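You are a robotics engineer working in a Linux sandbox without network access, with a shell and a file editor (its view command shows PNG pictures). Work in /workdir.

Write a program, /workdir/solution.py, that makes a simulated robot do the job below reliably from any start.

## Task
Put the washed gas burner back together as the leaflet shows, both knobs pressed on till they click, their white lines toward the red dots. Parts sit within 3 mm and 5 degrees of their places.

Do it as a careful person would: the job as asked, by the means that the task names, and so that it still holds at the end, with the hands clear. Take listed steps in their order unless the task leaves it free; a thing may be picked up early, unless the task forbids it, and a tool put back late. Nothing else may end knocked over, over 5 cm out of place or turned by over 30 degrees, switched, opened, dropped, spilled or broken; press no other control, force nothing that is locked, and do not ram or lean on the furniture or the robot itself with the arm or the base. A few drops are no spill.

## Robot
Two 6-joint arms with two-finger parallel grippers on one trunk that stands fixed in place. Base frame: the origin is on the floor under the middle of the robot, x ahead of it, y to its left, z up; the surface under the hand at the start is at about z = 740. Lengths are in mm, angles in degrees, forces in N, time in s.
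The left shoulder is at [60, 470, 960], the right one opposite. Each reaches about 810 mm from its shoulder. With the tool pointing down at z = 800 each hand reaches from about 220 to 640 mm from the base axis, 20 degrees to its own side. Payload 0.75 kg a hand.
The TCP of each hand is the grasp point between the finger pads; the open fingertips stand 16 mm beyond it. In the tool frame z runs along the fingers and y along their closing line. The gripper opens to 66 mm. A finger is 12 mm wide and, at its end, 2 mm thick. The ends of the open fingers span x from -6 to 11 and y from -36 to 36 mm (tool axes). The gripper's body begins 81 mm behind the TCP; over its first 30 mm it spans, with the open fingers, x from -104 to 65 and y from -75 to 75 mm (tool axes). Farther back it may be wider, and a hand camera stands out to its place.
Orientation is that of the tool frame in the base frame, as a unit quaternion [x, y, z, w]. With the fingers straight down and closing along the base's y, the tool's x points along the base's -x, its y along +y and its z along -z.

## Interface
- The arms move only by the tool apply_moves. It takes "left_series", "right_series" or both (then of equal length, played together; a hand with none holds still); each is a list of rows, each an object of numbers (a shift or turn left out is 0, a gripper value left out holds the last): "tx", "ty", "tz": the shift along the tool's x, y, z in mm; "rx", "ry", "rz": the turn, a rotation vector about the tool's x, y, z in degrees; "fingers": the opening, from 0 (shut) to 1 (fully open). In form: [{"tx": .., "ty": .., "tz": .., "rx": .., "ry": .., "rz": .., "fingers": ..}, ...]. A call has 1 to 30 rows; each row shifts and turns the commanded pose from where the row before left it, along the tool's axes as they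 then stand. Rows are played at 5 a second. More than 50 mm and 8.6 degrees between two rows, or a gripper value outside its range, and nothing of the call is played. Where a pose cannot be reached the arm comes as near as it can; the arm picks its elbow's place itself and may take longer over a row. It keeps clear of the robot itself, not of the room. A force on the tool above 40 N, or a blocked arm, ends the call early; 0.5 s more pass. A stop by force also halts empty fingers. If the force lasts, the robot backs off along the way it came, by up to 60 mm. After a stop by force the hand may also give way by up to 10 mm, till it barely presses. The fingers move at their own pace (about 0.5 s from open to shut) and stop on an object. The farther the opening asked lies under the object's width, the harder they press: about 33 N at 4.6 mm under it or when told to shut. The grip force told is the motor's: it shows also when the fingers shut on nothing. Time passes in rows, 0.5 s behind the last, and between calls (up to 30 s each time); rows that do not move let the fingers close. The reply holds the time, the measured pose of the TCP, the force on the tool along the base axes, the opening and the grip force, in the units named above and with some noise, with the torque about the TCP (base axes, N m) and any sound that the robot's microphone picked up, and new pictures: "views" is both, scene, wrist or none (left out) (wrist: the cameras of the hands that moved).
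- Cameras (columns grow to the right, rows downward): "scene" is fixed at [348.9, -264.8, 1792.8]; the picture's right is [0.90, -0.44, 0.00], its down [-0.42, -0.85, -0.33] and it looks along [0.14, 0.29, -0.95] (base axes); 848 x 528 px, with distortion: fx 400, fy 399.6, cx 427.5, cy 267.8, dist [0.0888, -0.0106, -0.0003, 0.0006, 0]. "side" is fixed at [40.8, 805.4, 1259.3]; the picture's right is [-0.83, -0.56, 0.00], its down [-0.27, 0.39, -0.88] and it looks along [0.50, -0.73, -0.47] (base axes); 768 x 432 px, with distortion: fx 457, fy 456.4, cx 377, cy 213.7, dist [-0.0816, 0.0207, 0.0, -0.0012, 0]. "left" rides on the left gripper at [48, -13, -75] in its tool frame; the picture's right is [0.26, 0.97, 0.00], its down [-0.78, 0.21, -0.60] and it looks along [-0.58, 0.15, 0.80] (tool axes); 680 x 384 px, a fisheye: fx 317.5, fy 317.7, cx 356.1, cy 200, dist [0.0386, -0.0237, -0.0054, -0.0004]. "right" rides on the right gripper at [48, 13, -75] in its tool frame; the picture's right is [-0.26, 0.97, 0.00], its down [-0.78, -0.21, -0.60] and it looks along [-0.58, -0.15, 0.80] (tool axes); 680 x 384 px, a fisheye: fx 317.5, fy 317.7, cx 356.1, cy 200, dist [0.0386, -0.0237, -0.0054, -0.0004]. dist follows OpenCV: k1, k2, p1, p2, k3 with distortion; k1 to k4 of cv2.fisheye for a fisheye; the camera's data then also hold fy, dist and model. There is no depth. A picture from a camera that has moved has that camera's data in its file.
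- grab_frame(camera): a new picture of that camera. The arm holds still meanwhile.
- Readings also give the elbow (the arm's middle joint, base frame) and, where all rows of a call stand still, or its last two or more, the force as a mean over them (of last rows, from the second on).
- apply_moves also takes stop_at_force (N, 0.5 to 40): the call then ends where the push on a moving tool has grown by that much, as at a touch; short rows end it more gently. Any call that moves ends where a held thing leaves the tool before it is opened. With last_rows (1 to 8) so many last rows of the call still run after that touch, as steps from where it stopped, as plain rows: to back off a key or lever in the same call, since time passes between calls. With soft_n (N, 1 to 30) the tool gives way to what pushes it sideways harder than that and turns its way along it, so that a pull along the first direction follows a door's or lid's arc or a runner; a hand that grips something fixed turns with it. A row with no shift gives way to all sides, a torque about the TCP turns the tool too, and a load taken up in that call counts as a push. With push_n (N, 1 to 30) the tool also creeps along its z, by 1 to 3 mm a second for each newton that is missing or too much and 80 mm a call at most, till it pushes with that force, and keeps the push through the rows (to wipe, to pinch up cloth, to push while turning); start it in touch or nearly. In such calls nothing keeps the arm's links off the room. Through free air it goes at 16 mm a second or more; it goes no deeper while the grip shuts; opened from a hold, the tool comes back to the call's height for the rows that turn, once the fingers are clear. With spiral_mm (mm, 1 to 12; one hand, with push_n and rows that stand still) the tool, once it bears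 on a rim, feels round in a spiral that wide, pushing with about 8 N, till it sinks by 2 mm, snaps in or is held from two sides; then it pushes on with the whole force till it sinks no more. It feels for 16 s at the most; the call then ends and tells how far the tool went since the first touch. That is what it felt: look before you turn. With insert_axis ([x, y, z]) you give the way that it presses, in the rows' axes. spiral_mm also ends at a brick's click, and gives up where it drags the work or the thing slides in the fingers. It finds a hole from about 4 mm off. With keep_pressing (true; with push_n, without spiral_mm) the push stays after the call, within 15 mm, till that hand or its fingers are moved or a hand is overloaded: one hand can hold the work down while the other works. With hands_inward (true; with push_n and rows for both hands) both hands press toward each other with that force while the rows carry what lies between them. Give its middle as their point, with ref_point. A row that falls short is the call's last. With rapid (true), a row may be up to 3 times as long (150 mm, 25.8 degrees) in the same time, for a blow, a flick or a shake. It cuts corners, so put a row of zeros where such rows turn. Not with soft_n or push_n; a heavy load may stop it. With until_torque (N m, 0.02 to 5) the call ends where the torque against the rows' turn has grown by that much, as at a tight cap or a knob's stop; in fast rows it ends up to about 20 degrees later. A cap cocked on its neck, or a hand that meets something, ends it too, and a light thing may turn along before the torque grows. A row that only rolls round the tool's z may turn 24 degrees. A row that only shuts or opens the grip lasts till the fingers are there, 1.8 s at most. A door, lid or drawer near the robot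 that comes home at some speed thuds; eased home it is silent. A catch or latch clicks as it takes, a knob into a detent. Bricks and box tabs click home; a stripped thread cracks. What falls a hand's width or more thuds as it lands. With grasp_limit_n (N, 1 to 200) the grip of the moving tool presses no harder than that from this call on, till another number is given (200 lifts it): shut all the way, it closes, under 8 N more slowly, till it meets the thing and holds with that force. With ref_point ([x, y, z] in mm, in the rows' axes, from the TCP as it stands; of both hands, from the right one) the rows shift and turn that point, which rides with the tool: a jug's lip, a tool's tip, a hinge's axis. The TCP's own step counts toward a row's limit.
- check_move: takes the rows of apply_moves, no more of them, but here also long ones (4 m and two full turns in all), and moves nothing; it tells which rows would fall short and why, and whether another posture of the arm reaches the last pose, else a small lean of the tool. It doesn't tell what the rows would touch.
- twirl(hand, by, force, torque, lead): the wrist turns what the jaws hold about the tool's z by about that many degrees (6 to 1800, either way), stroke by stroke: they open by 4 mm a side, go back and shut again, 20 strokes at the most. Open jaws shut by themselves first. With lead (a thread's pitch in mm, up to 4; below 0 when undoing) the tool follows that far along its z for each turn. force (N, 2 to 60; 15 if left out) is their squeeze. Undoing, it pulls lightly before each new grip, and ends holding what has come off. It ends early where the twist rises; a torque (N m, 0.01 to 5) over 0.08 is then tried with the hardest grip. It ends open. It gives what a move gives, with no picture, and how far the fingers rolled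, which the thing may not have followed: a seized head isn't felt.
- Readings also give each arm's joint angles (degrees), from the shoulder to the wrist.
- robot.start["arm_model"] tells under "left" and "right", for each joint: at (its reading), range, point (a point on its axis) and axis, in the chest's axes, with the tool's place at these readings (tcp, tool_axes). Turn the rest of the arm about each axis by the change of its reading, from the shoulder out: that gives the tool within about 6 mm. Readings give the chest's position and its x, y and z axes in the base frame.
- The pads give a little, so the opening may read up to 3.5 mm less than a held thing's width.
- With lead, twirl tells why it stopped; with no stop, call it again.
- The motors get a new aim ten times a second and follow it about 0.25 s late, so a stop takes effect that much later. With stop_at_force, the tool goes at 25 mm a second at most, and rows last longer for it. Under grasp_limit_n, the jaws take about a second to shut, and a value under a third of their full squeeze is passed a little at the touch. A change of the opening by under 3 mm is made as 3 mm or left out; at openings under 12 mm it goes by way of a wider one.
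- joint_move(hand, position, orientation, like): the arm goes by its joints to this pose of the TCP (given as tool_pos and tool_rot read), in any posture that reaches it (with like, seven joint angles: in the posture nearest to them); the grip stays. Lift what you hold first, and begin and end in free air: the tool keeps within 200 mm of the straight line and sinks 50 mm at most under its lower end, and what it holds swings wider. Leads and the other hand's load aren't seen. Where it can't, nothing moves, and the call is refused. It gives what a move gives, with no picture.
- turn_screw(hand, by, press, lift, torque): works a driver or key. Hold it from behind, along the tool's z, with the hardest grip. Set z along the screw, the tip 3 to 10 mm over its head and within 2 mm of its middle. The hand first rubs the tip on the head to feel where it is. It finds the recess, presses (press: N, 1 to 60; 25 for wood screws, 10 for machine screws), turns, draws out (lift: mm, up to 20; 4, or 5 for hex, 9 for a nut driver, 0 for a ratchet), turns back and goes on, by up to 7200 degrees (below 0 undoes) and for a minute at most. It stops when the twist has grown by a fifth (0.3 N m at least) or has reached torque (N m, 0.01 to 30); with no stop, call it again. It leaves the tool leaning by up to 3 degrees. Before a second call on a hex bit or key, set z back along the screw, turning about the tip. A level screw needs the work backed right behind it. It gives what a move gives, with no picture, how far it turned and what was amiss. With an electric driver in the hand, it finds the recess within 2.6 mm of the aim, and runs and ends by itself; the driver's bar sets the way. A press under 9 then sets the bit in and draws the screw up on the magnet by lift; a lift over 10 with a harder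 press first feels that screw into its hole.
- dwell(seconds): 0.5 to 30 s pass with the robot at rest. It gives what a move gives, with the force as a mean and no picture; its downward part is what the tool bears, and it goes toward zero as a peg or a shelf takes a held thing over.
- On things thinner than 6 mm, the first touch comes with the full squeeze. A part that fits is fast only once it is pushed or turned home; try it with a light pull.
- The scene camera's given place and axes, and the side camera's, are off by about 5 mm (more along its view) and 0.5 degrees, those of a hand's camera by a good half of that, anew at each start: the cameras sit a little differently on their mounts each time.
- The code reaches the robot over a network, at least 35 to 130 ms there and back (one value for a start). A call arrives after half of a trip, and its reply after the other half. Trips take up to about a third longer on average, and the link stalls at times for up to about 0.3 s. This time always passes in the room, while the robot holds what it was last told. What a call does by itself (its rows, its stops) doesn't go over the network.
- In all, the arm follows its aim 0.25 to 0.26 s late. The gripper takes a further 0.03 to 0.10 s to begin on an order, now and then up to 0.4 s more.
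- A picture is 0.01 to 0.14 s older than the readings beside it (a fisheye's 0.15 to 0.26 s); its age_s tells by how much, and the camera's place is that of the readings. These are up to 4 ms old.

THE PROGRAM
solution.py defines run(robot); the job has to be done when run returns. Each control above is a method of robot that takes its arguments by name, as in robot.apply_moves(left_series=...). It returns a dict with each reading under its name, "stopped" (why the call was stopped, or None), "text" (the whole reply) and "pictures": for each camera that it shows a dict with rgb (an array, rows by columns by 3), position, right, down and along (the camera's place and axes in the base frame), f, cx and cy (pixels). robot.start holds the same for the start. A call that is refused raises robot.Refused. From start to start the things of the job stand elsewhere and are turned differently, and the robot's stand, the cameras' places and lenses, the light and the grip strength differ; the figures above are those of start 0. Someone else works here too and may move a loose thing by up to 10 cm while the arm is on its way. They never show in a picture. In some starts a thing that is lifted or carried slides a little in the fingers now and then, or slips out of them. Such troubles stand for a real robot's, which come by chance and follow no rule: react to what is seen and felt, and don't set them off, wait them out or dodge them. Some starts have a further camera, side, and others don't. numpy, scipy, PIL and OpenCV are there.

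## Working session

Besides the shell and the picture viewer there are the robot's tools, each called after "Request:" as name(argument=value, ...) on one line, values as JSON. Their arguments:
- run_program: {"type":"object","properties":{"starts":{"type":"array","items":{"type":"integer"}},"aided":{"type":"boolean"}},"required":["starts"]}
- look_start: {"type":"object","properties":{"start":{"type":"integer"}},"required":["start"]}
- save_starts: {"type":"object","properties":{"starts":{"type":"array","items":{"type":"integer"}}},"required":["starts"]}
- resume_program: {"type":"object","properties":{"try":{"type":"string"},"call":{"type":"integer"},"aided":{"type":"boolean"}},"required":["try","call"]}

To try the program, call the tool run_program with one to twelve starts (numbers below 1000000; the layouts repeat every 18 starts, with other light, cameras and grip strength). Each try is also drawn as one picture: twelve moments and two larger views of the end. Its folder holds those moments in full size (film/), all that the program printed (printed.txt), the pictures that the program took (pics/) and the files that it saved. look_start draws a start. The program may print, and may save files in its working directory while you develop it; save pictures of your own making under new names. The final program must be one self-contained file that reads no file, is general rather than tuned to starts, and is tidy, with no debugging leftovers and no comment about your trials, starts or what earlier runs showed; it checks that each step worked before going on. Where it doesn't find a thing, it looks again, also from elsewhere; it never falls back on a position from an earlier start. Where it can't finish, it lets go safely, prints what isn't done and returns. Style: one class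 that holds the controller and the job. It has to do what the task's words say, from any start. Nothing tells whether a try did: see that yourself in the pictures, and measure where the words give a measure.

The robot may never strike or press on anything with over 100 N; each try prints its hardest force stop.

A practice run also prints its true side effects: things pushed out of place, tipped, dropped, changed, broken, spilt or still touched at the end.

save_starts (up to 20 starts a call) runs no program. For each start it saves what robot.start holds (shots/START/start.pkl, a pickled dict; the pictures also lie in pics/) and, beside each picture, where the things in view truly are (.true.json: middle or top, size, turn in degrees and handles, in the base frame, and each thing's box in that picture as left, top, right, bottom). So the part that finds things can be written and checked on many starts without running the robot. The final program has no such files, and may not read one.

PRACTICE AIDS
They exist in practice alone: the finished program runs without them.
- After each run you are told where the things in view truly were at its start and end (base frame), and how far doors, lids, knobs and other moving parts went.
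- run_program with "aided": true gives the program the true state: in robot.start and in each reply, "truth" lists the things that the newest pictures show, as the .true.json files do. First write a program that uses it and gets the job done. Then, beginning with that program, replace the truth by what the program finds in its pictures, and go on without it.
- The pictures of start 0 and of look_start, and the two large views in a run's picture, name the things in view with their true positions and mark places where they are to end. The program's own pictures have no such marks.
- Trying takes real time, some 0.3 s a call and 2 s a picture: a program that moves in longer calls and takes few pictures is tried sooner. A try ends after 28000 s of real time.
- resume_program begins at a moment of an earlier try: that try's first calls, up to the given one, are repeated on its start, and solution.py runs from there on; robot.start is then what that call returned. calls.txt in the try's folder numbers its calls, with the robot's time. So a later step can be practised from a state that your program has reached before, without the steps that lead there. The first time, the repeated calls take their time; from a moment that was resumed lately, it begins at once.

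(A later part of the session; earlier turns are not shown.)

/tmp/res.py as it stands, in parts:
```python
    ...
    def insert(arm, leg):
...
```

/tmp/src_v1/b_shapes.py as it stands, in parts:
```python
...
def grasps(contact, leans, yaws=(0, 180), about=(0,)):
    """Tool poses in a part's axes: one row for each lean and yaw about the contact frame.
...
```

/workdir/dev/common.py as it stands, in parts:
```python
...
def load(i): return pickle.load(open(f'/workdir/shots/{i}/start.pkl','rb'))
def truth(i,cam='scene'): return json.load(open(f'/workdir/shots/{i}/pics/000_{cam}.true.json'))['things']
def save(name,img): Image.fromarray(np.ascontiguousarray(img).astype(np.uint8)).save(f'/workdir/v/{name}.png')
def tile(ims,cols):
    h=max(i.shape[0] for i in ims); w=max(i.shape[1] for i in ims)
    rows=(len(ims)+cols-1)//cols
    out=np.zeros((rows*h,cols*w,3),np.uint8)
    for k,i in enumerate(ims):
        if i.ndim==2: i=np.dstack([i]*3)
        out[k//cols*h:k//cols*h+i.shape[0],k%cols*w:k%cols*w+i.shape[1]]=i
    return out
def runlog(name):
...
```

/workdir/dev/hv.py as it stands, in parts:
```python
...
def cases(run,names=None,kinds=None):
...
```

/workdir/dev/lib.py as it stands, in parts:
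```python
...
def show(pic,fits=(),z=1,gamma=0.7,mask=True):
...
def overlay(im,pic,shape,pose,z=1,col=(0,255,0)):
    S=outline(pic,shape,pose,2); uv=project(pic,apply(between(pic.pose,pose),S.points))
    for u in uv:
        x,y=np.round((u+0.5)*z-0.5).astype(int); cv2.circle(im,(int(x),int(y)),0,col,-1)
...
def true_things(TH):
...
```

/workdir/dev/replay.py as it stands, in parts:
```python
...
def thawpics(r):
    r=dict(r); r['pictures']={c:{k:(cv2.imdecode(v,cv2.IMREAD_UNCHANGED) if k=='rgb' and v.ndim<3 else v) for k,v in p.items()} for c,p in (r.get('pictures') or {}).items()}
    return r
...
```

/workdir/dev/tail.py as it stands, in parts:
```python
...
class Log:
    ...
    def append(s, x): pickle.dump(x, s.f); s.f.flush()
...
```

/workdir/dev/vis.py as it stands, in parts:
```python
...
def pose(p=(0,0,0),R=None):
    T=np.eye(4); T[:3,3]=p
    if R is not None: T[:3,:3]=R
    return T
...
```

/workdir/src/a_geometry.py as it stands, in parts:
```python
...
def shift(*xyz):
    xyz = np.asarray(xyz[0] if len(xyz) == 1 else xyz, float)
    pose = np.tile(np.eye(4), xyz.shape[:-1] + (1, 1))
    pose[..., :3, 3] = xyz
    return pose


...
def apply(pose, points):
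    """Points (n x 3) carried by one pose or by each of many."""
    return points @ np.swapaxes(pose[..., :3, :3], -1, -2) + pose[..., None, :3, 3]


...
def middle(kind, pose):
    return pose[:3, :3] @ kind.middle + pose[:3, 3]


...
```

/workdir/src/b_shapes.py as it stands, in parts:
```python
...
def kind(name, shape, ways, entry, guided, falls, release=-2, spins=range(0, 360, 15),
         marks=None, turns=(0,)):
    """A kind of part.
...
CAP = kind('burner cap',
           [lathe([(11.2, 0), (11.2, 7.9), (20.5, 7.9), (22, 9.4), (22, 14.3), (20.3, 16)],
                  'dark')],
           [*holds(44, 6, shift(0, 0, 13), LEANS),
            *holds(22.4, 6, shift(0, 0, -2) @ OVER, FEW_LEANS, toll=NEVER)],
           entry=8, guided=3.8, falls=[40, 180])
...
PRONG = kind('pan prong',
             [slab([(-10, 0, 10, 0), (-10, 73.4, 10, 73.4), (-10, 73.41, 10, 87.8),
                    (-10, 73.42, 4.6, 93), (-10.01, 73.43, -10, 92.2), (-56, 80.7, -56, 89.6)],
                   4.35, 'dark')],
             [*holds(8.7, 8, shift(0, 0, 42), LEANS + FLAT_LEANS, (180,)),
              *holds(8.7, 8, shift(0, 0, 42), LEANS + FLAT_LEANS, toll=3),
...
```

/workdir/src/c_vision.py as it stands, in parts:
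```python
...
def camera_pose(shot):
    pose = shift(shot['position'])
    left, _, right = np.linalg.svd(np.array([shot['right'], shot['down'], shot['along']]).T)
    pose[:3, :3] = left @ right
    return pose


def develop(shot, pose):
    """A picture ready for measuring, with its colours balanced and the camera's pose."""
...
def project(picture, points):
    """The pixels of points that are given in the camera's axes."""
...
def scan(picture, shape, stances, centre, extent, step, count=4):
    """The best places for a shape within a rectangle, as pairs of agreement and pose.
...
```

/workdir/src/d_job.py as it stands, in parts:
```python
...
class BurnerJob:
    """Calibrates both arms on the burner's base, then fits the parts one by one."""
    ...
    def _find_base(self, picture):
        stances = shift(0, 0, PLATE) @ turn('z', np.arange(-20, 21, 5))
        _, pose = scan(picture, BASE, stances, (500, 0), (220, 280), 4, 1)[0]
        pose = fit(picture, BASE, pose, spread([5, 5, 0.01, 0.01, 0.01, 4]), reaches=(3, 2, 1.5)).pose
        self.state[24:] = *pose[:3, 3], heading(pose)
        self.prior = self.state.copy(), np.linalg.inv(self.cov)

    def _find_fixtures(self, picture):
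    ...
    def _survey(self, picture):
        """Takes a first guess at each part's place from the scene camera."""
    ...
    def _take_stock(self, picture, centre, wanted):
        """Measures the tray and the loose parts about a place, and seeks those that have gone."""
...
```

```bash
cd /workdir; cat dev/tail.py dev/harness.py dev/build.py dev/replay.py dev/n dev/x
```

```text
import pickle, time, traceback, os
np.set_printoptions(precision=2, suppress=True, linewidth=200)
NOTES = open('notes.txt', 'w', buffering=1) if os.path.basename(os.getcwd()) != 'workdir' else None
LIMIT = 2100
class Log:
    def __init__(s): s.f = open('log.pks', 'wb')
    def append(s, x): pickle.dump(x, s.f); s.f.flush()
class Proxy:
    def __init__(s, robot):
        s._t = None; s._r = robot; s.start = robot.start; s.Refused = robot.Refused; s.log = Log(); s.n = 0; s.clock = 0
        s._keep('start', None, robot.start)
    def _keep(s, name, kw, r):
        r = dict(r)
        r['pictures'] = {c: {k: (cv2.imencode('.png', v)[1] if k == 'rgb' else v) for k, v in p.items()} for c, p in (r.get('pictures') or {}).items()}
        s.log.append((name, kw, r)); s.clock = r.get('clock', s.clock); s.truth = r.get("truth") if r["pictures"] else getattr(s, "_t", None); s._t = s.truth
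    def __getattr__(s, name):
        def call(**kw):
            s.n += 1
            if s.clock > LIMIT: raise TimeoutError('dev limit')
            try:
                r = getattr(s._r, name)(**kw)
            except s.Refused as e:
                s.log.append((name, kw, {'refused': str(e)})); say('REFUSED', name, e); raise
            s._keep(name, kw, r)
            ex = [l for l in r['text'].split('\n') if l and not l.split(':')[0].startswith(('left_', 'right_', 'chest', 'clock', 'truth', 'taken', 'left joints', 'right joints'))]
            if ex: say('   !!', ex)
            return r
        return call
PROXY = None
def say(*a):
    NOTES.write('%4d %5.0f ' % (PROXY.n, PROXY.clock) + ' '.join(('%.2f' % x if isinstance(x, float) else str(x)) for x in a) + '\n')
def checkpoint(job, name):
    d = {k: v for k, v in vars(job).items() if k != 'robot'}; d['pass_tables'] = {}
    CHECK[name] = (PROXY.n, freeze(d)); say('checkpoint', name)
CHECK = {}
KINDS = dict(BOWL=BOWL, TUBE=TUBE, HEAD=HEAD, RING=RING, CROWN=CROWN, CAP=CAP, PRONG=PRONG, KNOB=KNOB)
def freeze(d):
    import io
    class P(pickle.Pickler):
        def persistent_id(s, o):
            for n, k in KINDS.items():
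                if o is k: return n
    f = io.BytesIO(); P(f).dump(d); return f.getvalue()
def thaw(b):
    import io
    class U(pickle.Unpickler):
        def persistent_load(s, n): return KINDS[n]
    return U(io.BytesIO(b)).load()
plain_run = run
main = plain_run
def run(robot):
    global PROXY
    PROXY = Proxy(robot)
    try:
        main(PROXY)
    except Exception:
        say(traceback.format_exc()); print(traceback.format_exc()[-700:])
    finally:
        pickle.dump(CHECK, open('check.pkl', 'wb')); say('cpu', time.process_time())
LIMIT = 3300
TRUE = dict(knob='gas knob')
ENDS = open('ends.pks', 'wb')
class Test(BurnerJob):
    P = {'drip bowl': 0.15, 'mixer tube': 1, 'burner head': 0.2, 'flame ring': 0.2, 'burner crown': 0.3, 'burner cap': 0.5, 'pan prong': 0.4, 'knob': 0.5}
    FLIP = True
    def _truth(self, part):
        T = [t for t in (PROXY.truth or []) if t['name'] == TRUE.get(part.kind.name, part.kind.name)]
        m = middle(part.kind, part.pose)
        if T:
            t = min(T, key=lambda t: np.linalg.norm(np.array(t['centre']) - m))
            say('TRUTH', t['centre'], 'tilt', t['tilt'], 'yaw', t['yaw'], 'est', m, float(tilt(part.pose)), part.pose[:3, 2])
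    def _measure(self, part, picture):
        q = super()._measure(part, picture)
        if q and part.kind is TUBE:
            pickle.dump((PROXY.n, part.pose, picture.pose, getattr(part, 'flipped', 0), q), ENDS); ENDS.flush()
        return q
    def _locate(self, part):
        fell = part.dropped
        super()._locate(part)
        if fell or part.touched: self._truth(part)
        if part.kind is TUBE and self.FLIP and self.done == 1:
            if not hasattr(part, 'flipped'):
                part.pose = part.pose @ shift(0, 0, 22) @ OVER; part.flipped = 1; part.tested = True; part.touched = True
            picture = self._look_at(part, part.pose, SLANTS[0])
            if picture: self._measure(part, picture)
    def _pick(self, part, move):
        super()._pick(part, move)
        if getattr(part, 'tested', False): return
        part.tested = True
        if RNG.random() < self.P[part.kind.name]:
            arm = move.arm; tool = self._tool(arm)
            for _ in range(200):
                big = {TUBE.name: 70, CAP.name: 80, KNOB.name: 80, CROWN.name: 60}.get(part.kind.name, 20)
                goal = shift(*RNG.normal(0, 15, 2), RNG.uniform(10, 85)) @ tool @ twist([0, 0, 0, *RNG.uniform(-big, big, 2) * (0.7, 1), 0])
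                if strain(self._joints(arm, goal)) < 4 and min(clearance(goal[None], self._obstacles(part), 0, 66)[0], self._headroom(goal[None], 66)[0]) > 15: break
            else: goal = shift(0, 0, 40) @ tool
            self._move(arm, goal)
            say('TESTDROP', part.kind.name, middle(part.kind, part.pose), float(tilt(part.pose)))
            arm.held, part.dropped, part.known, part.flipped = None, True, False, None
            self._play(arm, [], part.hold.width + 16, rest=3)
            part.pose = self._grounded(part.kind, part.pose)
            raise Setback('test drop')
    def _assemble(self):
        ok = True
        for kind, seat in STEPS[self.done:]:
            try:
                if ok or kind in KEYED: self._fit_part(kind, seat)
            except Setback as e:
                say('FAILED', kind.name, e); print('FAILED', kind.name, e); ok = ok and kind in (TUBE, PRONG, KNOB)
                self._clear_away()
                bad = [p for p in self.parts if p.kind is kind and p.seat is None and p.touched]
                if bad: bad[0].seat = seat
            self.done += 1
            checkpoint(self, self.done - 1)
        if ok: super()._assemble()
RNG = None
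def main(robot):
    global RNG
    RNG = np.random.default_rng(int(abs(robot.start['left_tool_pos'][0] * 977 + robot.start['right_tool_pos'][1] * 131)))
    Test(robot).run()
import sys,glob,re
mode=sys.argv[1] if len(sys.argv)>1 else 'dev'
parts=[open(f).read().strip('\n') for f in sorted(glob.glob('/workdir/src/[a-e]_*.py'))]
s='\n\n\n'.join(parts)+'\n'
if mode=='final':
    s=''.join(l for l in s.splitlines(True) if not l.rstrip().endswith('#D'))
else:
    s+='\n\n'+open('/workdir/dev/tail.py').read()
    for a in sys.argv[2:]:
        s+='\n'+(open(a).read() if a.endswith('.py') else a)+'\n'
open('/workdir/solution.py','w').write(s)
compile(s,'solution.py','exec'); print(mode,len(s.splitlines()),'lines')
from lib import *
import lib
def rlog(name):
    L=runlog(name)
    return L
def thawpics(r):
    r=dict(r); r['pictures']={c:{k:(cv2.imdecode(v,cv2.IMREAD_UNCHANGED) if k=='rgb' and v.ndim<3 else v) for k,v in p.items()} for c,p in (r.get('pictures') or {}).items()}
    return r
class Done(Exception): pass
class Mock:
    class Refused(Exception): pass
    def __init__(s,L,n=0,stop=None):
        s.L=L; s.n=n; s.start=thawpics(L[0][2]); s.stop=stop or len(L)-1; s.sent=[]
    def __getattr__(s,name):
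        def call(**kw):
            if s.n>=s.stop: raise Done('end of log')
            s.n+=1; n,k,r=s.L[s.n]
            if n!=name: raise Done(f'diverged at {s.n}: {name} vs {n}')
            if 'refused' in r: raise s.Refused(r['refused'])
            return thawpics(r)
        return call
KINDS = dict(BOWL=BOWL, TUBE=TUBE, HEAD=HEAD, RING=RING, CROWN=CROWN, CAP=CAP, PRONG=PRONG, KNOB=KNOB)
def thaw(b):
    import io
    class U(pickle.Unpickler):
        def persistent_load(s, n): return KINDS[n]
    return U(io.BytesIO(b)).load()
def rundir(name): return sorted(glob.glob(f'/workdir/runs/{name}*'))[-1]
def job(name,check=None,stop=None,verbose=True):
    L=runlog(name); M=Mock(L,stop=stop)
    lib.say=(lambda *a: print(M.n,*[('%.2f'%x if isinstance(x,float) else x) for x in a])) if verbose else (lambda *a:None)
    lib.checkpoint=lambda *a:None
    if check is None: return BurnerJob(M),M
    n,b=pickle.load(open(rundir(name)+'/check.pkl','rb'))[check]
    J=BurnerJob.__new__(BurnerJob); J.__dict__.update(thaw(b)); J.robot=M; M.n=n
    return J,M
def commands(L):
    """True commanded joints after each call, from the rows."""
    cmd={h:None for h in SHOULDERS}; out=[]
    rd=lambda r,h: np.array(r[h+'_joint angles'])[[0,1,3,4,5,6]]*JOINT_SIGNS[h]
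    for h in cmd: cmd[h]=forward(h,rd(L[0][2],h))
    for i,(n,k,r) in enumerate(L):
        if 'refused' in r: continue
        if n=='joint_move':
            T=shift(k['position']); T[:3,:3]=Rotation.from_quat(k['orientation']).as_matrix(); cmd[k['hand']]=T
            out.append((i,k['hand'],backward(k['hand'],T)[None],rd(r,k['hand']),r))
        if n=='apply_moves':
            for h in cmd:
                if h+'_series' in k:
                    Q=[backward(h,cmd[h])]
                    for row in k[h+'_series']:
                        cmd[h]=cmd[h]@twist([row.get(a,0) for a in ROW]); Q.append(backward(h,cmd[h]))
                    out.append((i,h,np.array(Q),rd(r,h),r))
    return out
FITS=[]
_fit=lib.fit
def spy(M):
    def f(picture,shape,expected,cov,start=None,others=(),reaches=(5,3,2,1.5),**k):
        r=_fit(picture,shape,expected,cov,start,others,reaches,**k); FITS.append((M.n,picture,shape,expected,r)); return r
    lib.fit=f
def sheet(calls,z=1,crop=None,cols=2,name='f',gamma=0.7,expected=True):
    ims=[]
    for n in calls:
        F=[f for f in FITS if f[0]==n]
        if not F: continue
        im=show(F[0][1],[f[4] for f in F],z,gamma)
        if expected:
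            for f in F: overlay(im,f[1],f[2],f[3],z,(255,255,0))
        if crop: im=im[crop[1]*z:crop[3]*z,crop[0]*z:crop[2]*z].copy()
        cv2.putText(im,str(n),(4,14),0,0.5,(255,255,255),1); ims.append(im)
    save(name,tile(ims,cols))
def resumed(name,stop=None,verbose=True):
    """Job as it stood at the start of a resumed try."""
    import re,base64,zlib
    src=open(rundir(name)+'/solution.py').read(); L=runlog(name)
    m=re.search(r"b64decode\(b'([^']*)'",src)
    if not m:
        J,M=job(name,stop=stop,verbose=verbose); spy(M); return J,M
    n=int(re.search(r'robot.n = (\d+)',src).group(1)); L=[L[0]]*n+L
    M=Mock(L,n,stop)
    lib.say=(lambda *a: print(M.n,*[('%.2f'%x if isinstance(x,float) else x) for x in a])) if verbose else (lambda *a:None)
    lib.checkpoint=lambda *a:None
    J=BurnerJob.__new__(BurnerJob); J.__dict__.update(thaw(zlib.decompress(base64.b64decode(m.group(1))))); J.robot=M; spy(M)
    return J,M
def play(f,*a):
    try: f(*a)
    except (Done,Setback) as e: print('ended:',repr(e))
def replay_body(run,stop=None):
    import re
    J,M=resumed(run,stop)
    src=open(rundir(run)+'/solution.py').read()
    body=src[src.index('job.robot = robot; robot.n'):].split('\n',1)[1]
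    import textwrap
    g=dict(vars(lib)); g.update(job=J,robot=M,say=lib.say,checkpoint=lambda *a:None)
    play(exec,textwrap.dedent(body),g)
    return J,M
def fromcheck(run,check,stop,verbose=False):
    J,M=job(run,check,stop=stop,verbose=verbose); spy(M)
    play(J._assemble)
    return J,M
#!/bin/bash
d=$(ls -d /workdir/runs/${1}* | tail -1); grep -v '^ *File\|^    [a-z~^]\| move ' $d/notes.txt | sed 's/  */ /g' | cut -c1-170
#!/bin/bash
cd /workdir/dev; { echo "from replay import *"; cat; } > /workdir/dev/_x.py; python _x.py "$@"
```

```bash
cd /workdir; cat dev/_x.py; cat dev/hv.py; ls runs | tail -12
```

```text
from replay import *
from hv import *
import lib
lib.say=lambda *a: print(*[('%.2f'%x if isinstance(x,float) else x) for x in a]) if a[0]!='measure' else None
done=set()
for run,K,n0 in (('019_start13',PRONG,385),('019_start0',TUBE,103),('019_start3',CROWN,561)):
  for c in cases(run,['_measure'],[K]):
    if c.n>n0 and c.part.dropped and (run) not in done:
        done.add(run); J=c.J; J.pass_tables={}
        for i,a in enumerate(J.arms): a.index=i
        for p in J.parts: p.line_seen=False; p.spurned=np.zeros((2,p.kind.grasps.size//16))
        c.part.known=False; t=time.time()
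        J._take_stock(c.pic,middle(K,c.part.pose)[:2],c.part); print(run,c.n,time.time()-t,[(t['centre'],t['tilt']) for t in c.truth if t['name']==K.name])
        t=time.time(); m=J._plan(c.part,[s for k,s in STEPS if k is K][-1]); print(m.cost,m.grasp,time.time()-t)
from replay import *
def cases(run,names=None,kinds=None):
    L=runlog(run)
    for name,n,b in pickle.load(open(f'/workdir/dev/h_{run}.pkl','rb')):
        if names and name not in names: continue
        d,args,pp=thaw(b)
        part=args[0].held if name=='_measure_held' else args[0]
        if kinds and part.kind not in kinds: continue
        J=BurnerJob.__new__(BurnerJob); J.__dict__.update(d)
        r=thawpics(L[n][2]); cam=list(r['pictures'])[0]; pic=develop(r['pictures'][cam],pp)
        if cam!='scene':
            arm=J.arms[cam=='right']; mask_fingers(pic,J._mount(arm),arm.opening); pic.arm,pic.joints=arm,arm.joints
        yield Record(name=name,n=n,J=J,args=[pic if a is None else a for a in args],part=part,pic=pic,truth=r.get('truth'),L=L)
RUNS=['019_start%d'%s for s in (2,3,7,9,12,13,0,5)]
018_start2
018_start3
018_start4
018_start5
019_start0
019_start12
019_start13
019_start2
019_start3
019_start5
019_start7
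019_start9
```

```bash
cd /workdir; dev/x <<'E'
from hv import *
import lib
lib.say=lambda *a: print(*[('%.2f'%x if isinstance(x,float) else x) for x in a])
for c in cases('019_start13',['_measure'],[PRONG]):
    if c.n>385 and c.part.dropped:
        J=c.J; J.pass_tables={}
        for i,a in enumerate(J.arms): a.index=i
        for p in J.parts: p.line_seen=False; p.spurned=np.zeros((2,p.kind.grasps.size//16))
        print(c.n)
        for p in J.parts:
            if p.kind is PRONG: print(p is c.part,p.known,p.seat is not None,p.pose[:3,3],middle(PRONG,p.pose))
        c.part.known=False; t=time.time()
        J._take_stock(c.pic,middle(PRONG,c.part.pose)[:2],c.part); print([(t['centre'],t['tilt']) for t in c.truth if t['name']==PRONG.name])
        for p in J.parts:
            if p.kind is PRONG: print(p is c.part,p.known,p.seat is not None,p.pose[:3,3],middle(PRONG,p.pose))
        im=show(c.pic,[],2,0.7)
        for p in J.parts:
            if p.kind is PRONG: overlay(im,c.pic,PRONG.shape,p.pose,2,(255,255,0) if p is c.part else (0,255,0))
        save('f',im)
        break
E
```

```text
418
False True False [ 582.9  -414.95  744.26] [ 582.59 -390.11  789.8 ]
True False False [ 584.49 -384.77  748.15] [ 581.16 -333.    748.15]
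False True False [ 634.13 -432.3   740.26] [ 633.81 -407.46  785.8 ]
False True True [ 545.86 -102.66  810.73] [527.62 -85.2  856.05]
tray 1.00 200 [0.01 0.01]
measure pan prong 0.70 112 [ 583.74 -384.52  748.31] -149.89 90.14 [ 0.25 -1.75  0.16]
measure pan prong 0.85 110 [ 584.06 -383.59  753.53] -156.66 98.10 [ 0.58 -0.83  0.38]
measure pan prong 0.72 71 [ 523.25 -416.37  744.02] -89.25 2.27 [ 3.09  4.62 -0.18]
measure pan prong 0.96 68 [ 519.19 -420.58  752.15] -88.90 7.33 [-0.97  0.41  3.35]
measure pan prong 0.80 56 [ 554.   -332.67  748.19] -150.21 90.08 [-0.99 -0.45  0.04]
measure pan prong 0.78 54 [ 554.38 -332.41  753.84] -152.02 90.56 [-0.61 -0.19  0.69]
measure pan prong 0.81 47 [ 558.8  -341.16  748.31] 29.81 90.15 [-0.02 -1.94  0.16]
measure pan prong 0.81 48 [ 558.51 -339.9   752.55] 28.36 90.14 [-0.32 -0.67 -0.6 ]
measure pan prong 0.46 65 [ 510.72 -413.67  747.96] -0.25 89.77 [ 0.56 -0.17 -0.19]
measure pan prong 0.58 62 [ 512.36 -411.96  753.54] 2.56 89.10 [2.2  1.54 0.39]
measure pan prong 0.70 112 [ 583.76 -384.54  748.27] -149.91 90.11 [-0.73  0.22  0.12]
measure pan prong 0.84 111 [ 584.07 -383.58  753.6 ] -157.35 98.44 [-0.42  1.19  0.45]
sought pan prong True 0.88 [ 522.03 -392.83  795.89] [0.07 0.11 0.99]
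[([533.0, -86.0, 856.0], 3), ([586.0, -335.0, 749.0], 90), ([527.0, -393.0, 790.0], 5), ([585.0, -393.0, 790.0], 2)]
False True False [ 582.9  -414.95  744.26] [ 582.59 -390.11  789.8 ]
True True False [ 519.19 -420.58  752.15] [ 522.03 -392.83  795.89]
False True False [ 634.13 -432.3   740.26] [ 633.81 -407.46  785.8 ]
False True True [ 545.86 -102.66  810.73] [527.62 -85.2  856.05]
```

View /workdir/v/f.png

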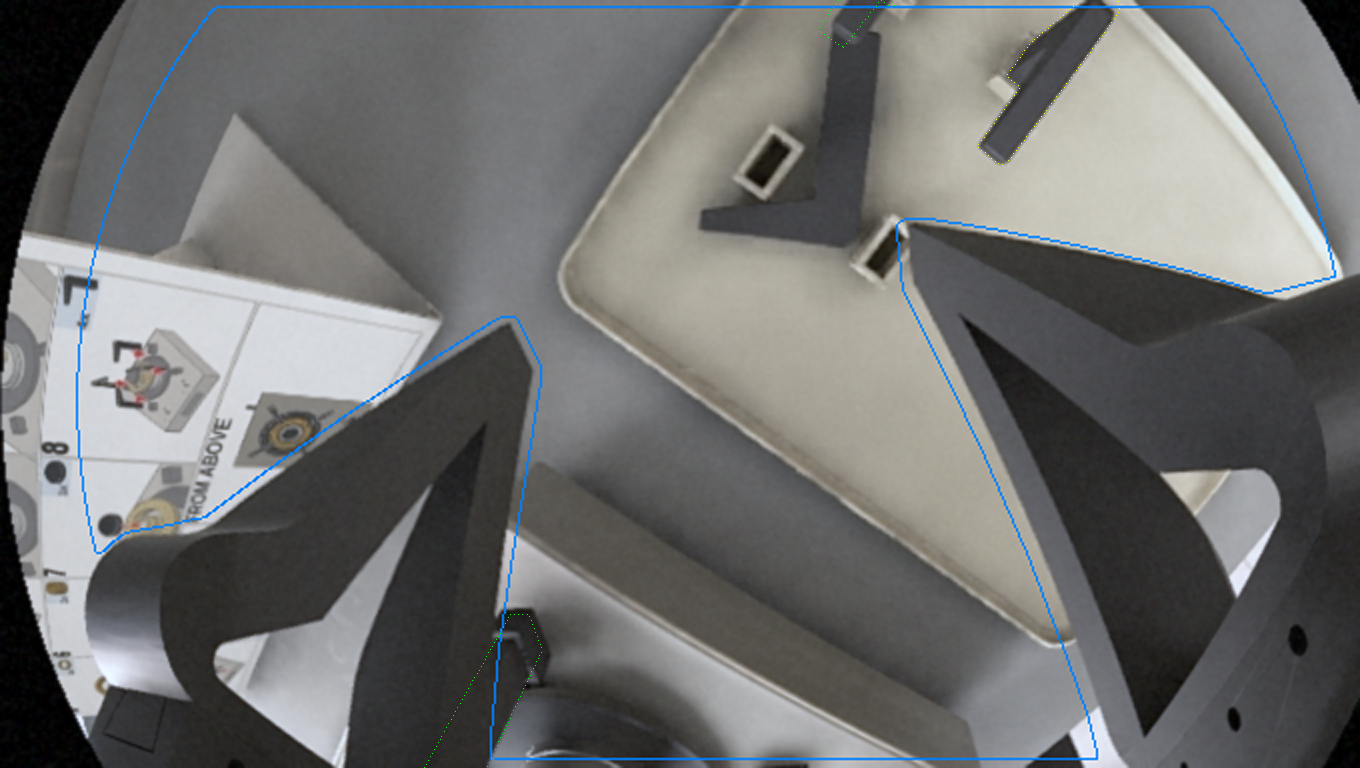

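```bash
cd /workdir; ls shots | tr '\n' ' '; cat dev/lib.py; cat dev/t_plan.py; grep -n "prong" runs/019_start13/notes.txt | grep -v creep | head -40
```

```text
0 1 10 11 12 13 14 15 16 17 2 3 4 5 6 7 8 9 import sys,pickle,glob,time,json,os
import numpy as np,cv2
from PIL import Image
np.set_printoptions(precision=2,suppress=True,linewidth=190)
say=lambda *a: None
exec(''.join(open(f).read() for f in sorted(glob.glob('/workdir/src/[a-d]_*.py'))))
from common import load,truth,save,tile,runlog,pics
def reading(L,i):
    while 'left_tool_pos' not in L[i][2]: i-=1
    return L[i][2]
def toolpose(r,h):
    T=shift(r[h+'_tool_pos']); T[:3,:3]=Rotation.from_quat(r[h+'_tool_rot']).as_matrix(); return T
def show(pic,fits=(),z=1,gamma=0.7,mask=True):
    im=(255*np.clip(pic.rgb/255.,0,1)**gamma).astype(np.uint8)
    if mask: im[cv2.Canny(pic.free*255,50,100)>0]=(0,128,255)
    im=cv2.resize(im,None,fx=z,fy=z,interpolation=cv2.INTER_CUBIC)
    for f in fits:
        if f.count:
            for u,g in zip(f.uv,f.good):
                x,y=np.round((u+0.5)*z-0.5).astype(int); cv2.circle(im,(int(x),int(y)),0 if z<3 else 1,(0,255,0) if g else (255,0,255),-1)
    return im
def overlay(im,pic,shape,pose,z=1,col=(0,255,0)):
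    S=outline(pic,shape,pose,2); uv=project(pic,apply(between(pic.pose,pose),S.points))
    for u in uv:
        x,y=np.round((u+0.5)*z-0.5).astype(int); cv2.circle(im,(int(x),int(y)),0,col,-1)
NAMES={'drip bowl':BOWL,'mixer tube':TUBE,'burner head':HEAD,'flame ring':RING,'burner crown':CROWN,'burner cap':CAP,'pan prong':PRONG,'gas knob':KNOB}
def true_things(TH):
    out=[];B=None
    for t in TH:
        n=t['name']
        if n=='boiling ring': B=shift(*t['centre'][:2],PLATE)@turn('z',t['yaw']+90)@shift(19,0,0)
        elif n in NAMES:
            k=NAMES[n]; T=shift(*t['centre'][:2],t['foot_top_z'][0])@turn('z',t['yaw']+(90 if k is KNOB else 0))
            if k is PRONG: T=shift(*t['centre'][:2],744)@turn('z',t['yaw'])@shift(23,0,0)
            out.append((k,T))
    return B,out
from lib import *
import sys
class R: pass
def world(i):
    r=R(); r.start=load(i); J=BurnerJob(r); B,TH=true_things(truth(i)); J.state[24:]=*B[:3,3],heading(B)
    s=r.start['pictures']['scene']; J._find_fixtures(develop(s,camera_pose(s)))
    tr=[t for t in truth(i) if 'tray' in t['name']]
    if len(tr)==2: J.trays=[shift(*t['centre'][:2],740)@turn('z',t['yaw']+90) for t in tr]
    J.parts=[Record(kind=k,pose=T,home=T,seat=None,dropped=False,touched=False,known=True,clicked=False,line_seen=True,spurned=np.zeros((2,k.grasps[...,0,0].size))) for k,T in TH]
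    return J
def gname(k,g):
    h=k.holds[g//len(k.spins)]; c=(h.tool@PAD)[:3,3]
    return '%d'%round(float(tilt(h.tool@turn('x',180))))+(('e' if h.width>10 else 'f')+'%d'%round(c[2])+('^' if h.tool[2,0]>0.05 else '') if k is PRONG else '')
def simulate(J,part,seat):
    k=part.kind; txt=''
    for n in range(9):
        try: m=J._plan(part,seat)
        except Setback as e:
            txt+='FAIL'; part.pose=J.base@seat; break
        if n==0: txt+='(%.1f)'%m.cost
        act=m.act.__name__
        if act in('_put','_set_down'):
            m.arm.held=None; part.pose=m.pose
            if act=='_put': break
            txt+='_'
        else:
            arm=m.arm
            for a in J.arms: a.held=None
            arm.held=part; part.grasp=m.grasp; part.grip=np.linalg.inv(k.grasps.reshape(-1,4,4)[m.grasp])
            txt+=('>' if act=='_pass' else '')+arm.name[0].upper()+gname(k,m.grasp)
    for a in J.arms: a.held=None
    part.seat=seat
    return txt
if __name__=='__main__':
  tables={}
  for i in map(int,sys.argv[1:]) if len(sys.argv)>1 else range(18):
    J=world(i); J.pass_tables=tables; out=[]; t=time.time()
    for k,seat in STEPS:
        if not [p for p in J.parts if p.kind is k and p.seat is None]: continue
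        out.append(k.name.split()[-1][:2]+simulate(J,J._choose(k,seat),seat))
    print(i,'%.0fs'%(time.time()-t),' '.join(out),flush=True)
322: 288   455 measure pan prong 0.90 110 [ 579.6 -316.5  744.2] -93.60 2.25 [-2.05 -0.54 -0.06]
323: 288   455 measure pan prong 0.85 124 [ 519.34 -316.98  744.37] -92.09 2.06 [-2.27 -3.25  0.11]
364: 321   497 measure pan prong 0.87 94 [ 519.   -317.02  744.35] -92.40 2.05 [-0.35 -0.04 -0.03]
365: 321   497 measure pan prong 0.84 86 [ 579.22 -316.5   744.05] -93.73 2.24 [-0.37 -0.01 -0.15]
366: 321   497 MOVE pan prong _pick right 5.34 168 38.00 q [ 13.19   8.14 115.51  19.3   34.5  -39.4 ]
368: 324   507 measure pan prong 0.95 139 [ 520.04 -317.41  745.13] -91.10 2.16 [ 1.04 -0.39  0.79]
395: 350   528 MOVE pan prong _put right 2.94 168 38.00 q [ 26.14  23.96 116.7  -77.9   17.89 -80.7 ]
419: 373   564 placed pan prong 0.72 1.00 64 [ 0.13 -0.31  0.93  0.35 -2.81 -1.58]
424: 376   572 measure pan prong 0.87 93 [ 579.64 -317.05  744.13] -92.52 2.29 [ 0.41 -0.54  0.08]
425: 376   572 MOVE pan prong _pick right 0.27 4 0.00 q [ 34.67  32.53  76.89 -26.61  65.28  85.8 ]
427: 379   581 measure pan prong 0.95 112 [ 579.39 -316.55  744.44] -90.05 2.17 [-0.25  0.5   0.31]
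463: 414   609 MOVE pan prong _put right 0.00 4 0.00 q [ 17.53  47.65  60.5   -2.59  72.02 -70.3 ]
465: 415   612 SETBACK the pan prong slipped out of the hand
468: 418   617 measure pan prong 0.74 111 [ 583.72 -384.29  749.06] -149.92 90.73 [-0.77  0.47  0.91]
471: 421   631 measure pan prong 0.93 123 [ 583.5  -384.56  747.16] -144.77 88.78 [-0.22 -0.27 -1.9 ]
472: 421   631 measure pan prong 0.80 56 [ 580.56 -417.21  743.99] -92.96 1.40 [-2.35 -2.26 -0.28]
474: 421   631 SETBACK no grasp takes the pan prong to its place
477: 423   633 measure pan prong 0.92 122 [ 583.37 -384.55  747.17] -144.37 88.71 [-0.13  0.01  0.01]
478: 423   633 measure pan prong 0.91 53 [ 580.42 -417.02  743.58] -93.07 1.29 [-0.14  0.19 -0.41]
480: 423   633 SETBACK no grasp takes the pan prong to its place
483: 425   636 measure pan prong 0.87 118 [ 583.49 -384.44  747.63] -144.26 88.78 [0.12 0.11 0.46]
484: 425   636 measure pan prong 0.69 39 [ 581.11 -417.46  743.8 ] -93.41 1.30 [ 0.69 -0.44  0.22]
486: 425   636 SETBACK no grasp takes the pan prong to its place
489: 427   638 measure pan prong 0.86 118 [ 583.54 -384.39  747.63] -144.07 88.75 [0.05 0.05 0.  ]
490: 427   638 measure pan prong 0.74 38 [ 580.93 -417.26  743.8 ] -93.51 1.28 [-0.18  0.2   0.  ]
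492: 427   638 SETBACK no grasp takes the pan prong to its place
495: 429   640 measure pan prong 0.87 120 [ 583.77 -384.24  747.56] -143.93 88.71 [ 0.23  0.15 -0.07]
496: 429   640 measure pan prong 0.68 41 [ 580.88 -417.14  743.8 ] -93.63 1.26 [-0.04  0.11 -0.  ]
498: 429   640 SETBACK no grasp takes the pan prong to its place
501: 431   642 measure pan prong 0.89 120 [ 583.75 -384.25  747.59] -143.91 88.62 [-0.02 -0.01  0.03]
502: 431   642 measure pan prong 0.70 43 [ 580.64 -416.68  743.84] -93.87 1.29 [-0.25  0.47  0.05]
504: 431   642 SETBACK no grasp takes the pan prong to its place
507: 433   644 measure pan prong 0.92 119 [ 583.8  -384.31  747.51] -143.85 88.51 [ 0.05 -0.05 -0.08]
508: 433   644 measure pan prong 0.77 44 [ 580.39 -416.6   743.86] -94.10 1.34 [-0.25  0.08  0.02]
510: 433   644 SETBACK no grasp takes the pan prong to its place
528:<run_path>.Setback: no grasp takes the pan prong to its place
```

```bash
cd /workdir; dev/x <<'E'
class R: pass
for i in range(18):
    r=R(); r.start=load(i); J=BurnerJob(r); B,TH=true_things(truth(i))
    s=r.start['pictures']['scene']; pic=develop(s,camera_pose(s))
    J._find_base(pic); J._find_fixtures(pic); J._survey(pic)
    fix=B@np.linalg.inv(J.base); bad=[]
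    for p in J.parts:
        T=fix@p.pose
        d=min([np.linalg.norm((T-U)[:2,3]) for k,U in TH if k is p.kind] or [999])
        if d>10: bad.append((p.kind.name,round(d),T[:2,3]))
    print(i,len(TH),bad,flush=True)
E
python - <<'E'
import sys; sys.path.insert(0,'/workdir/dev')
from common import *
L=runlog('019_start13')
for n in range(4):
    if L[n][2].get('truth'): print(n,[(t['centre']) for t in L[n][2]['truth'] if 'prong' in t['name']])
E
```

```text
0 13 [('knob', 41, array([353.22, 485.57]))]
1 13 [('knob', 396, array([705.59, 214.95])), ('knob', 317, array([690.16, 331.89]))]
2 13 []
3 13 [('burner cap', 499, array([ 721.09, -102.57]))]
4 13 [('burner head', 307, array([716.92, 250.08]))]
5 13 [('burner head', 375, array([736.99,  98.8 ])), ('pan prong', 111, array([ 445.32, -224.99])), ('burner crown', 180, array([ 379.18, -251.64]))]
6 13 [('burner head', 49, array([385.77, 176.47]))]
7 13 [('burner head', 141, array([419.56, 490.92])), ('knob', 93, array([473.78, 407.06])), ('pan prong', 174, array([ 349.36, -255.87])), ('burner crown', 179, array([435.87, -66.64])), ('burner cap', 437, array([747.78, -32.83]))]
8 13 []
9 13 [('burner head', 80, array([291.69, 143.51]))]
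10 13 [('mixer tube', 36, array([481.51, 309.86])), ('knob', 130, array([511.15, 276.53]))]
11 13 []
12 13 [('burner cap', 25, array([ 384.31, -246.97]))]
13 13 [('burner head', 60, array([319.01, 267.56])), ('pan prong', 55, array([ 639.83, -423.8 ]))]
14 13 [('knob', 42, array([401.91, 444.14]))]
15 13 []
16 13 []
17 13 [('burner head', 115, array([379.06, 101.61])), ('knob', 232, array([480.83, 126.56]))]
0 [[524.0, -294.0, 790.0], [584.0, -293.0, 790.0], [525.0, -394.0, 790.0], [585.0, -393.0, 790.0], [470.0, -354.0, 751.0]]
1 [[524.0, -294.0, 790.0], [584.0, -293.0, 790.0], [525.0, -394.0, 790.0], [585.0, -393.0, 790.0], [470.0, -354.0, 751.0]]
2 [[524.0, -294.0, 790.0], [584.0, -293.0, 790.0], [525.0, -394.0, 790.0], [585.0, -393.0, 790.0], [470.0, -354.0, 751.0]]
3 [[524.0, -294.0, 790.0], [584.0, -293.0, 790.0], [525.0, -394.0, 790.0], [585.0, -393.0, 790.0]]
```

```bash
cd /workdir; ls runs | tr '\n' ' '; dev/x <<'E'
class R: pass
for run in sorted(os.listdir('/workdir/runs')):
    if run[:3] not in ('017','018','019'): continue
    L=runlog(run)
    n=next(n for n,(a,k,r) in enumerate(L) if a=='grab_frame' and k['camera']=='scene')
    r=R(); r.start=thawpics(L[0][2]); J=BurnerJob(r); B,TH=true_things(L[n][2]['truth'])
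    s=thawpics(L[n][2])['pictures']['scene']; pic=develop(s,camera_pose(s))
    J._find_base(pic); J._find_fixtures(pic); J._survey(pic)
    fix=B@np.linalg.inv(J.base); bad=[]
    for p in J.parts:
        T=fix@p.pose
        d=min([np.linalg.norm((T-U)[:2,3]) for k,U in TH if k is p.kind] or [999])
        if d>10: bad.append((p.kind.name,round(d),T[:2,3]))
    print(run,n,len(TH),bad,flush=True)
    if run=='019_start13':
        im=show(pic,[],3,0.7,False)
        for p in J.parts: overlay(im,pic,p.kind.shape,p.pose,3)
        save('f',im[300:1100,1100:2100])
E
```

```text
002_start0 003_start13 003_start3 004_start7 005_start0 006_start0 007_start0 008_start0 009_start0 010_start0 011_start0 012_start0 013_start0 014_start0 015_start0 015_start12 015_start2 015_start5 015_start7 015_start9 016_start0 017_start0 017_start5 018_start0 018_start1 018_start2 018_start3 018_start4 018_start5 019_start0 019_start12 019_start13 019_start2 019_start3 019_start5 019_start7 019_start9 017_start0 5 13 []
017_start5 5 13 []Traceback (most recent call last):
  File "/workdir/dev/_x.py", line 6, in <module>
    n=next(n for n,(a,k,r) in enumerate(L) if a=='grab_frame' and k['camera']=='scene')
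StopIteration
```

View /workdir/v/f.png

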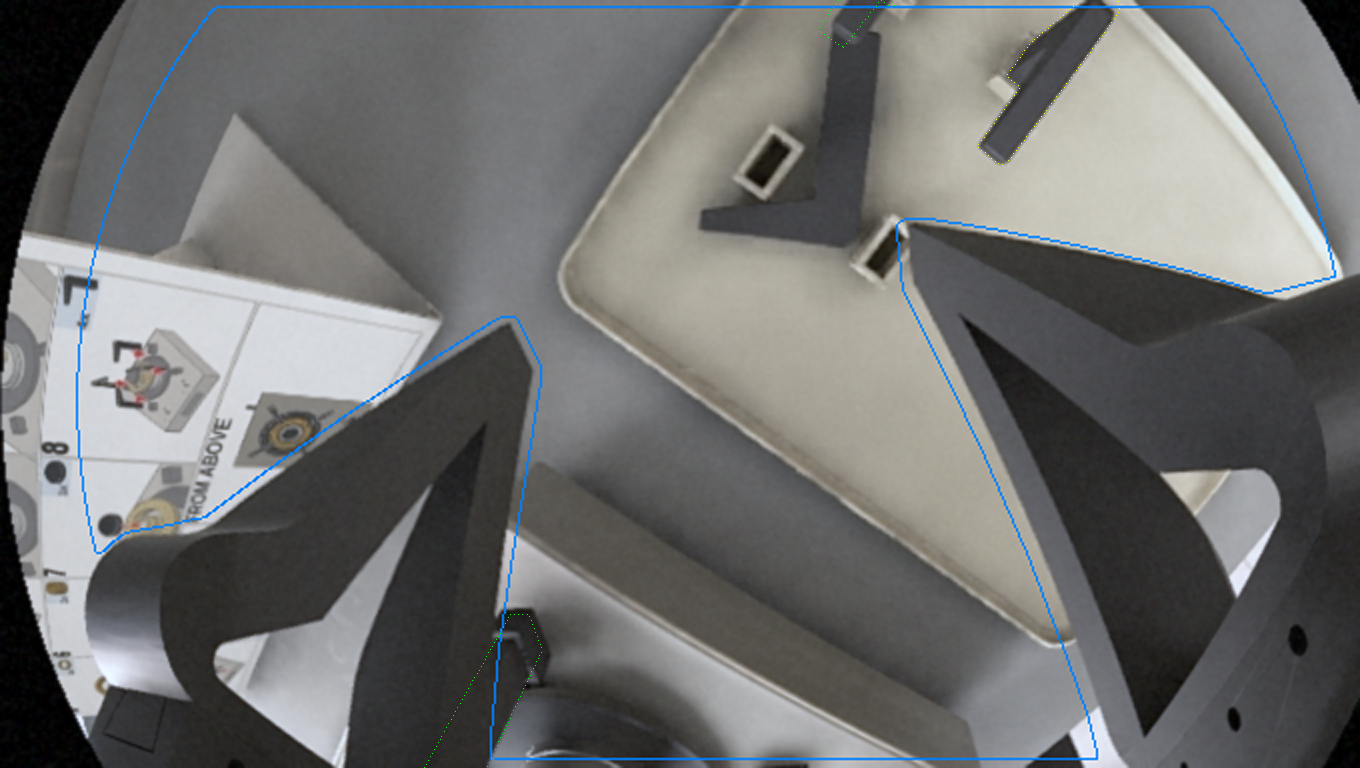

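```bash
cd /workdir; dev/x <<'E'
class R: pass
for run in sorted(os.listdir('/workdir/runs')):
    if run[:3] not in ('015','018','019'): continue
    L=runlog(run)
    n=next((n for n,(a,k,r) in enumerate(L) if a=='grab_frame' and k['camera']=='scene'),None)
    if n is None: continue
    r=R(); r.start=thawpics(L[0][2]); J=BurnerJob(r); B,TH=true_things(L[n][2]['truth'])
    s=thawpics(L[n][2])['pictures']['scene']; pic=develop(s,camera_pose(s))
    J._find_base(pic); J._find_fixtures(pic); J._survey(pic)
    fix=B@np.linalg.inv(J.base); bad=[]
    for p in J.parts:
        T=fix@p.pose
        d=min([np.linalg.norm((T-U)[:2,3]) for k,U in TH if k is p.kind] or [999])
        if d>10: bad.append((p.kind.name,round(d),T[:2,3]))
    print(run,n,len(TH),bad,flush=True)
    if run=='019_start13':
        im=show(pic,[],3,0.7,False)
        for p in J.parts: overlay(im,pic,p.kind.shape,p.pose,3)
        save('f',im[300:1100,1000:2000])
E
```

```text
015_start0 5 13 []
015_start12 6 13 [('burner cap', 108, array([ 453.86, -198.78]))]
015_start2 6 13 []
015_start5 5 13 []
015_start7 6 13 []
015_start9 6 13 []
019_start0 5 13 []
019_start12 6 13 [('burner cap', 108, array([ 453.8 , -198.73]))]
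019_start13 5 13 [('pan prong', 57, array([ 639.79, -432.78]))]
019_start2 6 13 []
019_start3 7 13 []
019_start5 5 13 []
019_start7 6 13 []
019_start9 6 13 []
```

View /workdir/v/f.png

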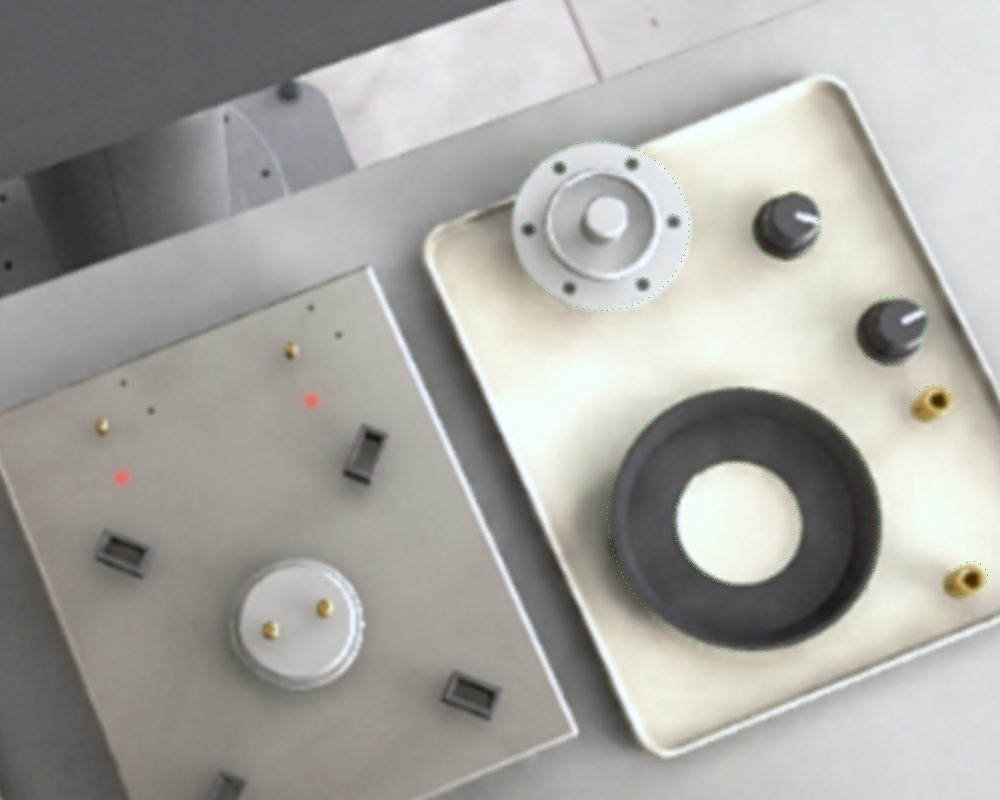

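```bash
cd /workdir; dev/x <<'E'
class R: pass
ims=[]
for run in ('019_start13','019_start12'):
    L=runlog(run)
    n=next((n for n,(a,k,r) in enumerate(L) if a=='grab_frame' and k['camera']=='scene'),None)
    r=R(); r.start=thawpics(L[0][2]); J=BurnerJob(r); B,TH=true_things(L[n][2]['truth'])
    s=thawpics(L[n][2])['pictures']['scene']; pic=develop(s,camera_pose(s))
    J._find_base(pic); J._find_fixtures(pic); J._survey(pic)
    im=show(pic,[],4,0.7,False)
    for p in J.parts: overlay(im,pic,p.kind.shape,p.pose,4)
    u,v=(project(pic,apply(np.linalg.inv(pic.pose),J.trays[1][None,:3,3]))[0]*4).astype(int)
    ims.append(im[max(v-400,0):v+400,max(u-400,0):u+400])
    for k in (PRONG,CAP): print([(round(float(m),2),p[:2,3].round()) for m,p in scan(pic,k.marks,shift(0,0,744)@k.upright,J.trays[1][:2,3]+(50,0),(230,200),3,9)])
save('f',tile(ims,2))
E
```

```text
[(0.99, array([ 586., -424.])), (0.99, array([ 586., -325.])), (0.76, array([ 637., -442.])), (0.74, array([ 526., -322.])), (0.56, array([ 526., -433.])), (0.47, array([ 664., -163.])), (0.45, array([ 334., -280.])), (0.35, array([ 451., -418.])), (0.33, array([ 403., -301.]))]
[(0.99, array([ 481., -352.])), (0.39, array([ 508., -334.])), (0.38, array([ 532., -439.])), (0.31, array([ 598., -442.])), (0.28, array([ 511., -436.])), (0.26, array([ 355., -184.])), (0.26, array([ 478., -517.])), (0.25, array([ 712., -208.])), (0.25, array([ 337., -517.]))]
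[(0.85, array([ 565., -249.])), (0.84, array([ 508., -147.])), (0.82, array([ 568., -147.])), (0.81, array([ 502., -252.])), (0.54, array([691., -45.])), (0.43, array([ 589., -111.])), (0.42, array([ 658., -126.])), (0.36, array([655., -66.])), (0.34, array([319., -30.]))]
[(0.69, array([ 448., -198.])), (0.67, array([ 379., -246.])), (0.65, array([511., -27.])), (0.5, array([ 463., -219.])), (0.5, array([ 466., -312.])), (0.49, array([ 541., -309.])), (0.48, array([ 535., -198.])), (0.48, array([ 457., -330.])), (0.47, array([283., -84.]))]
```

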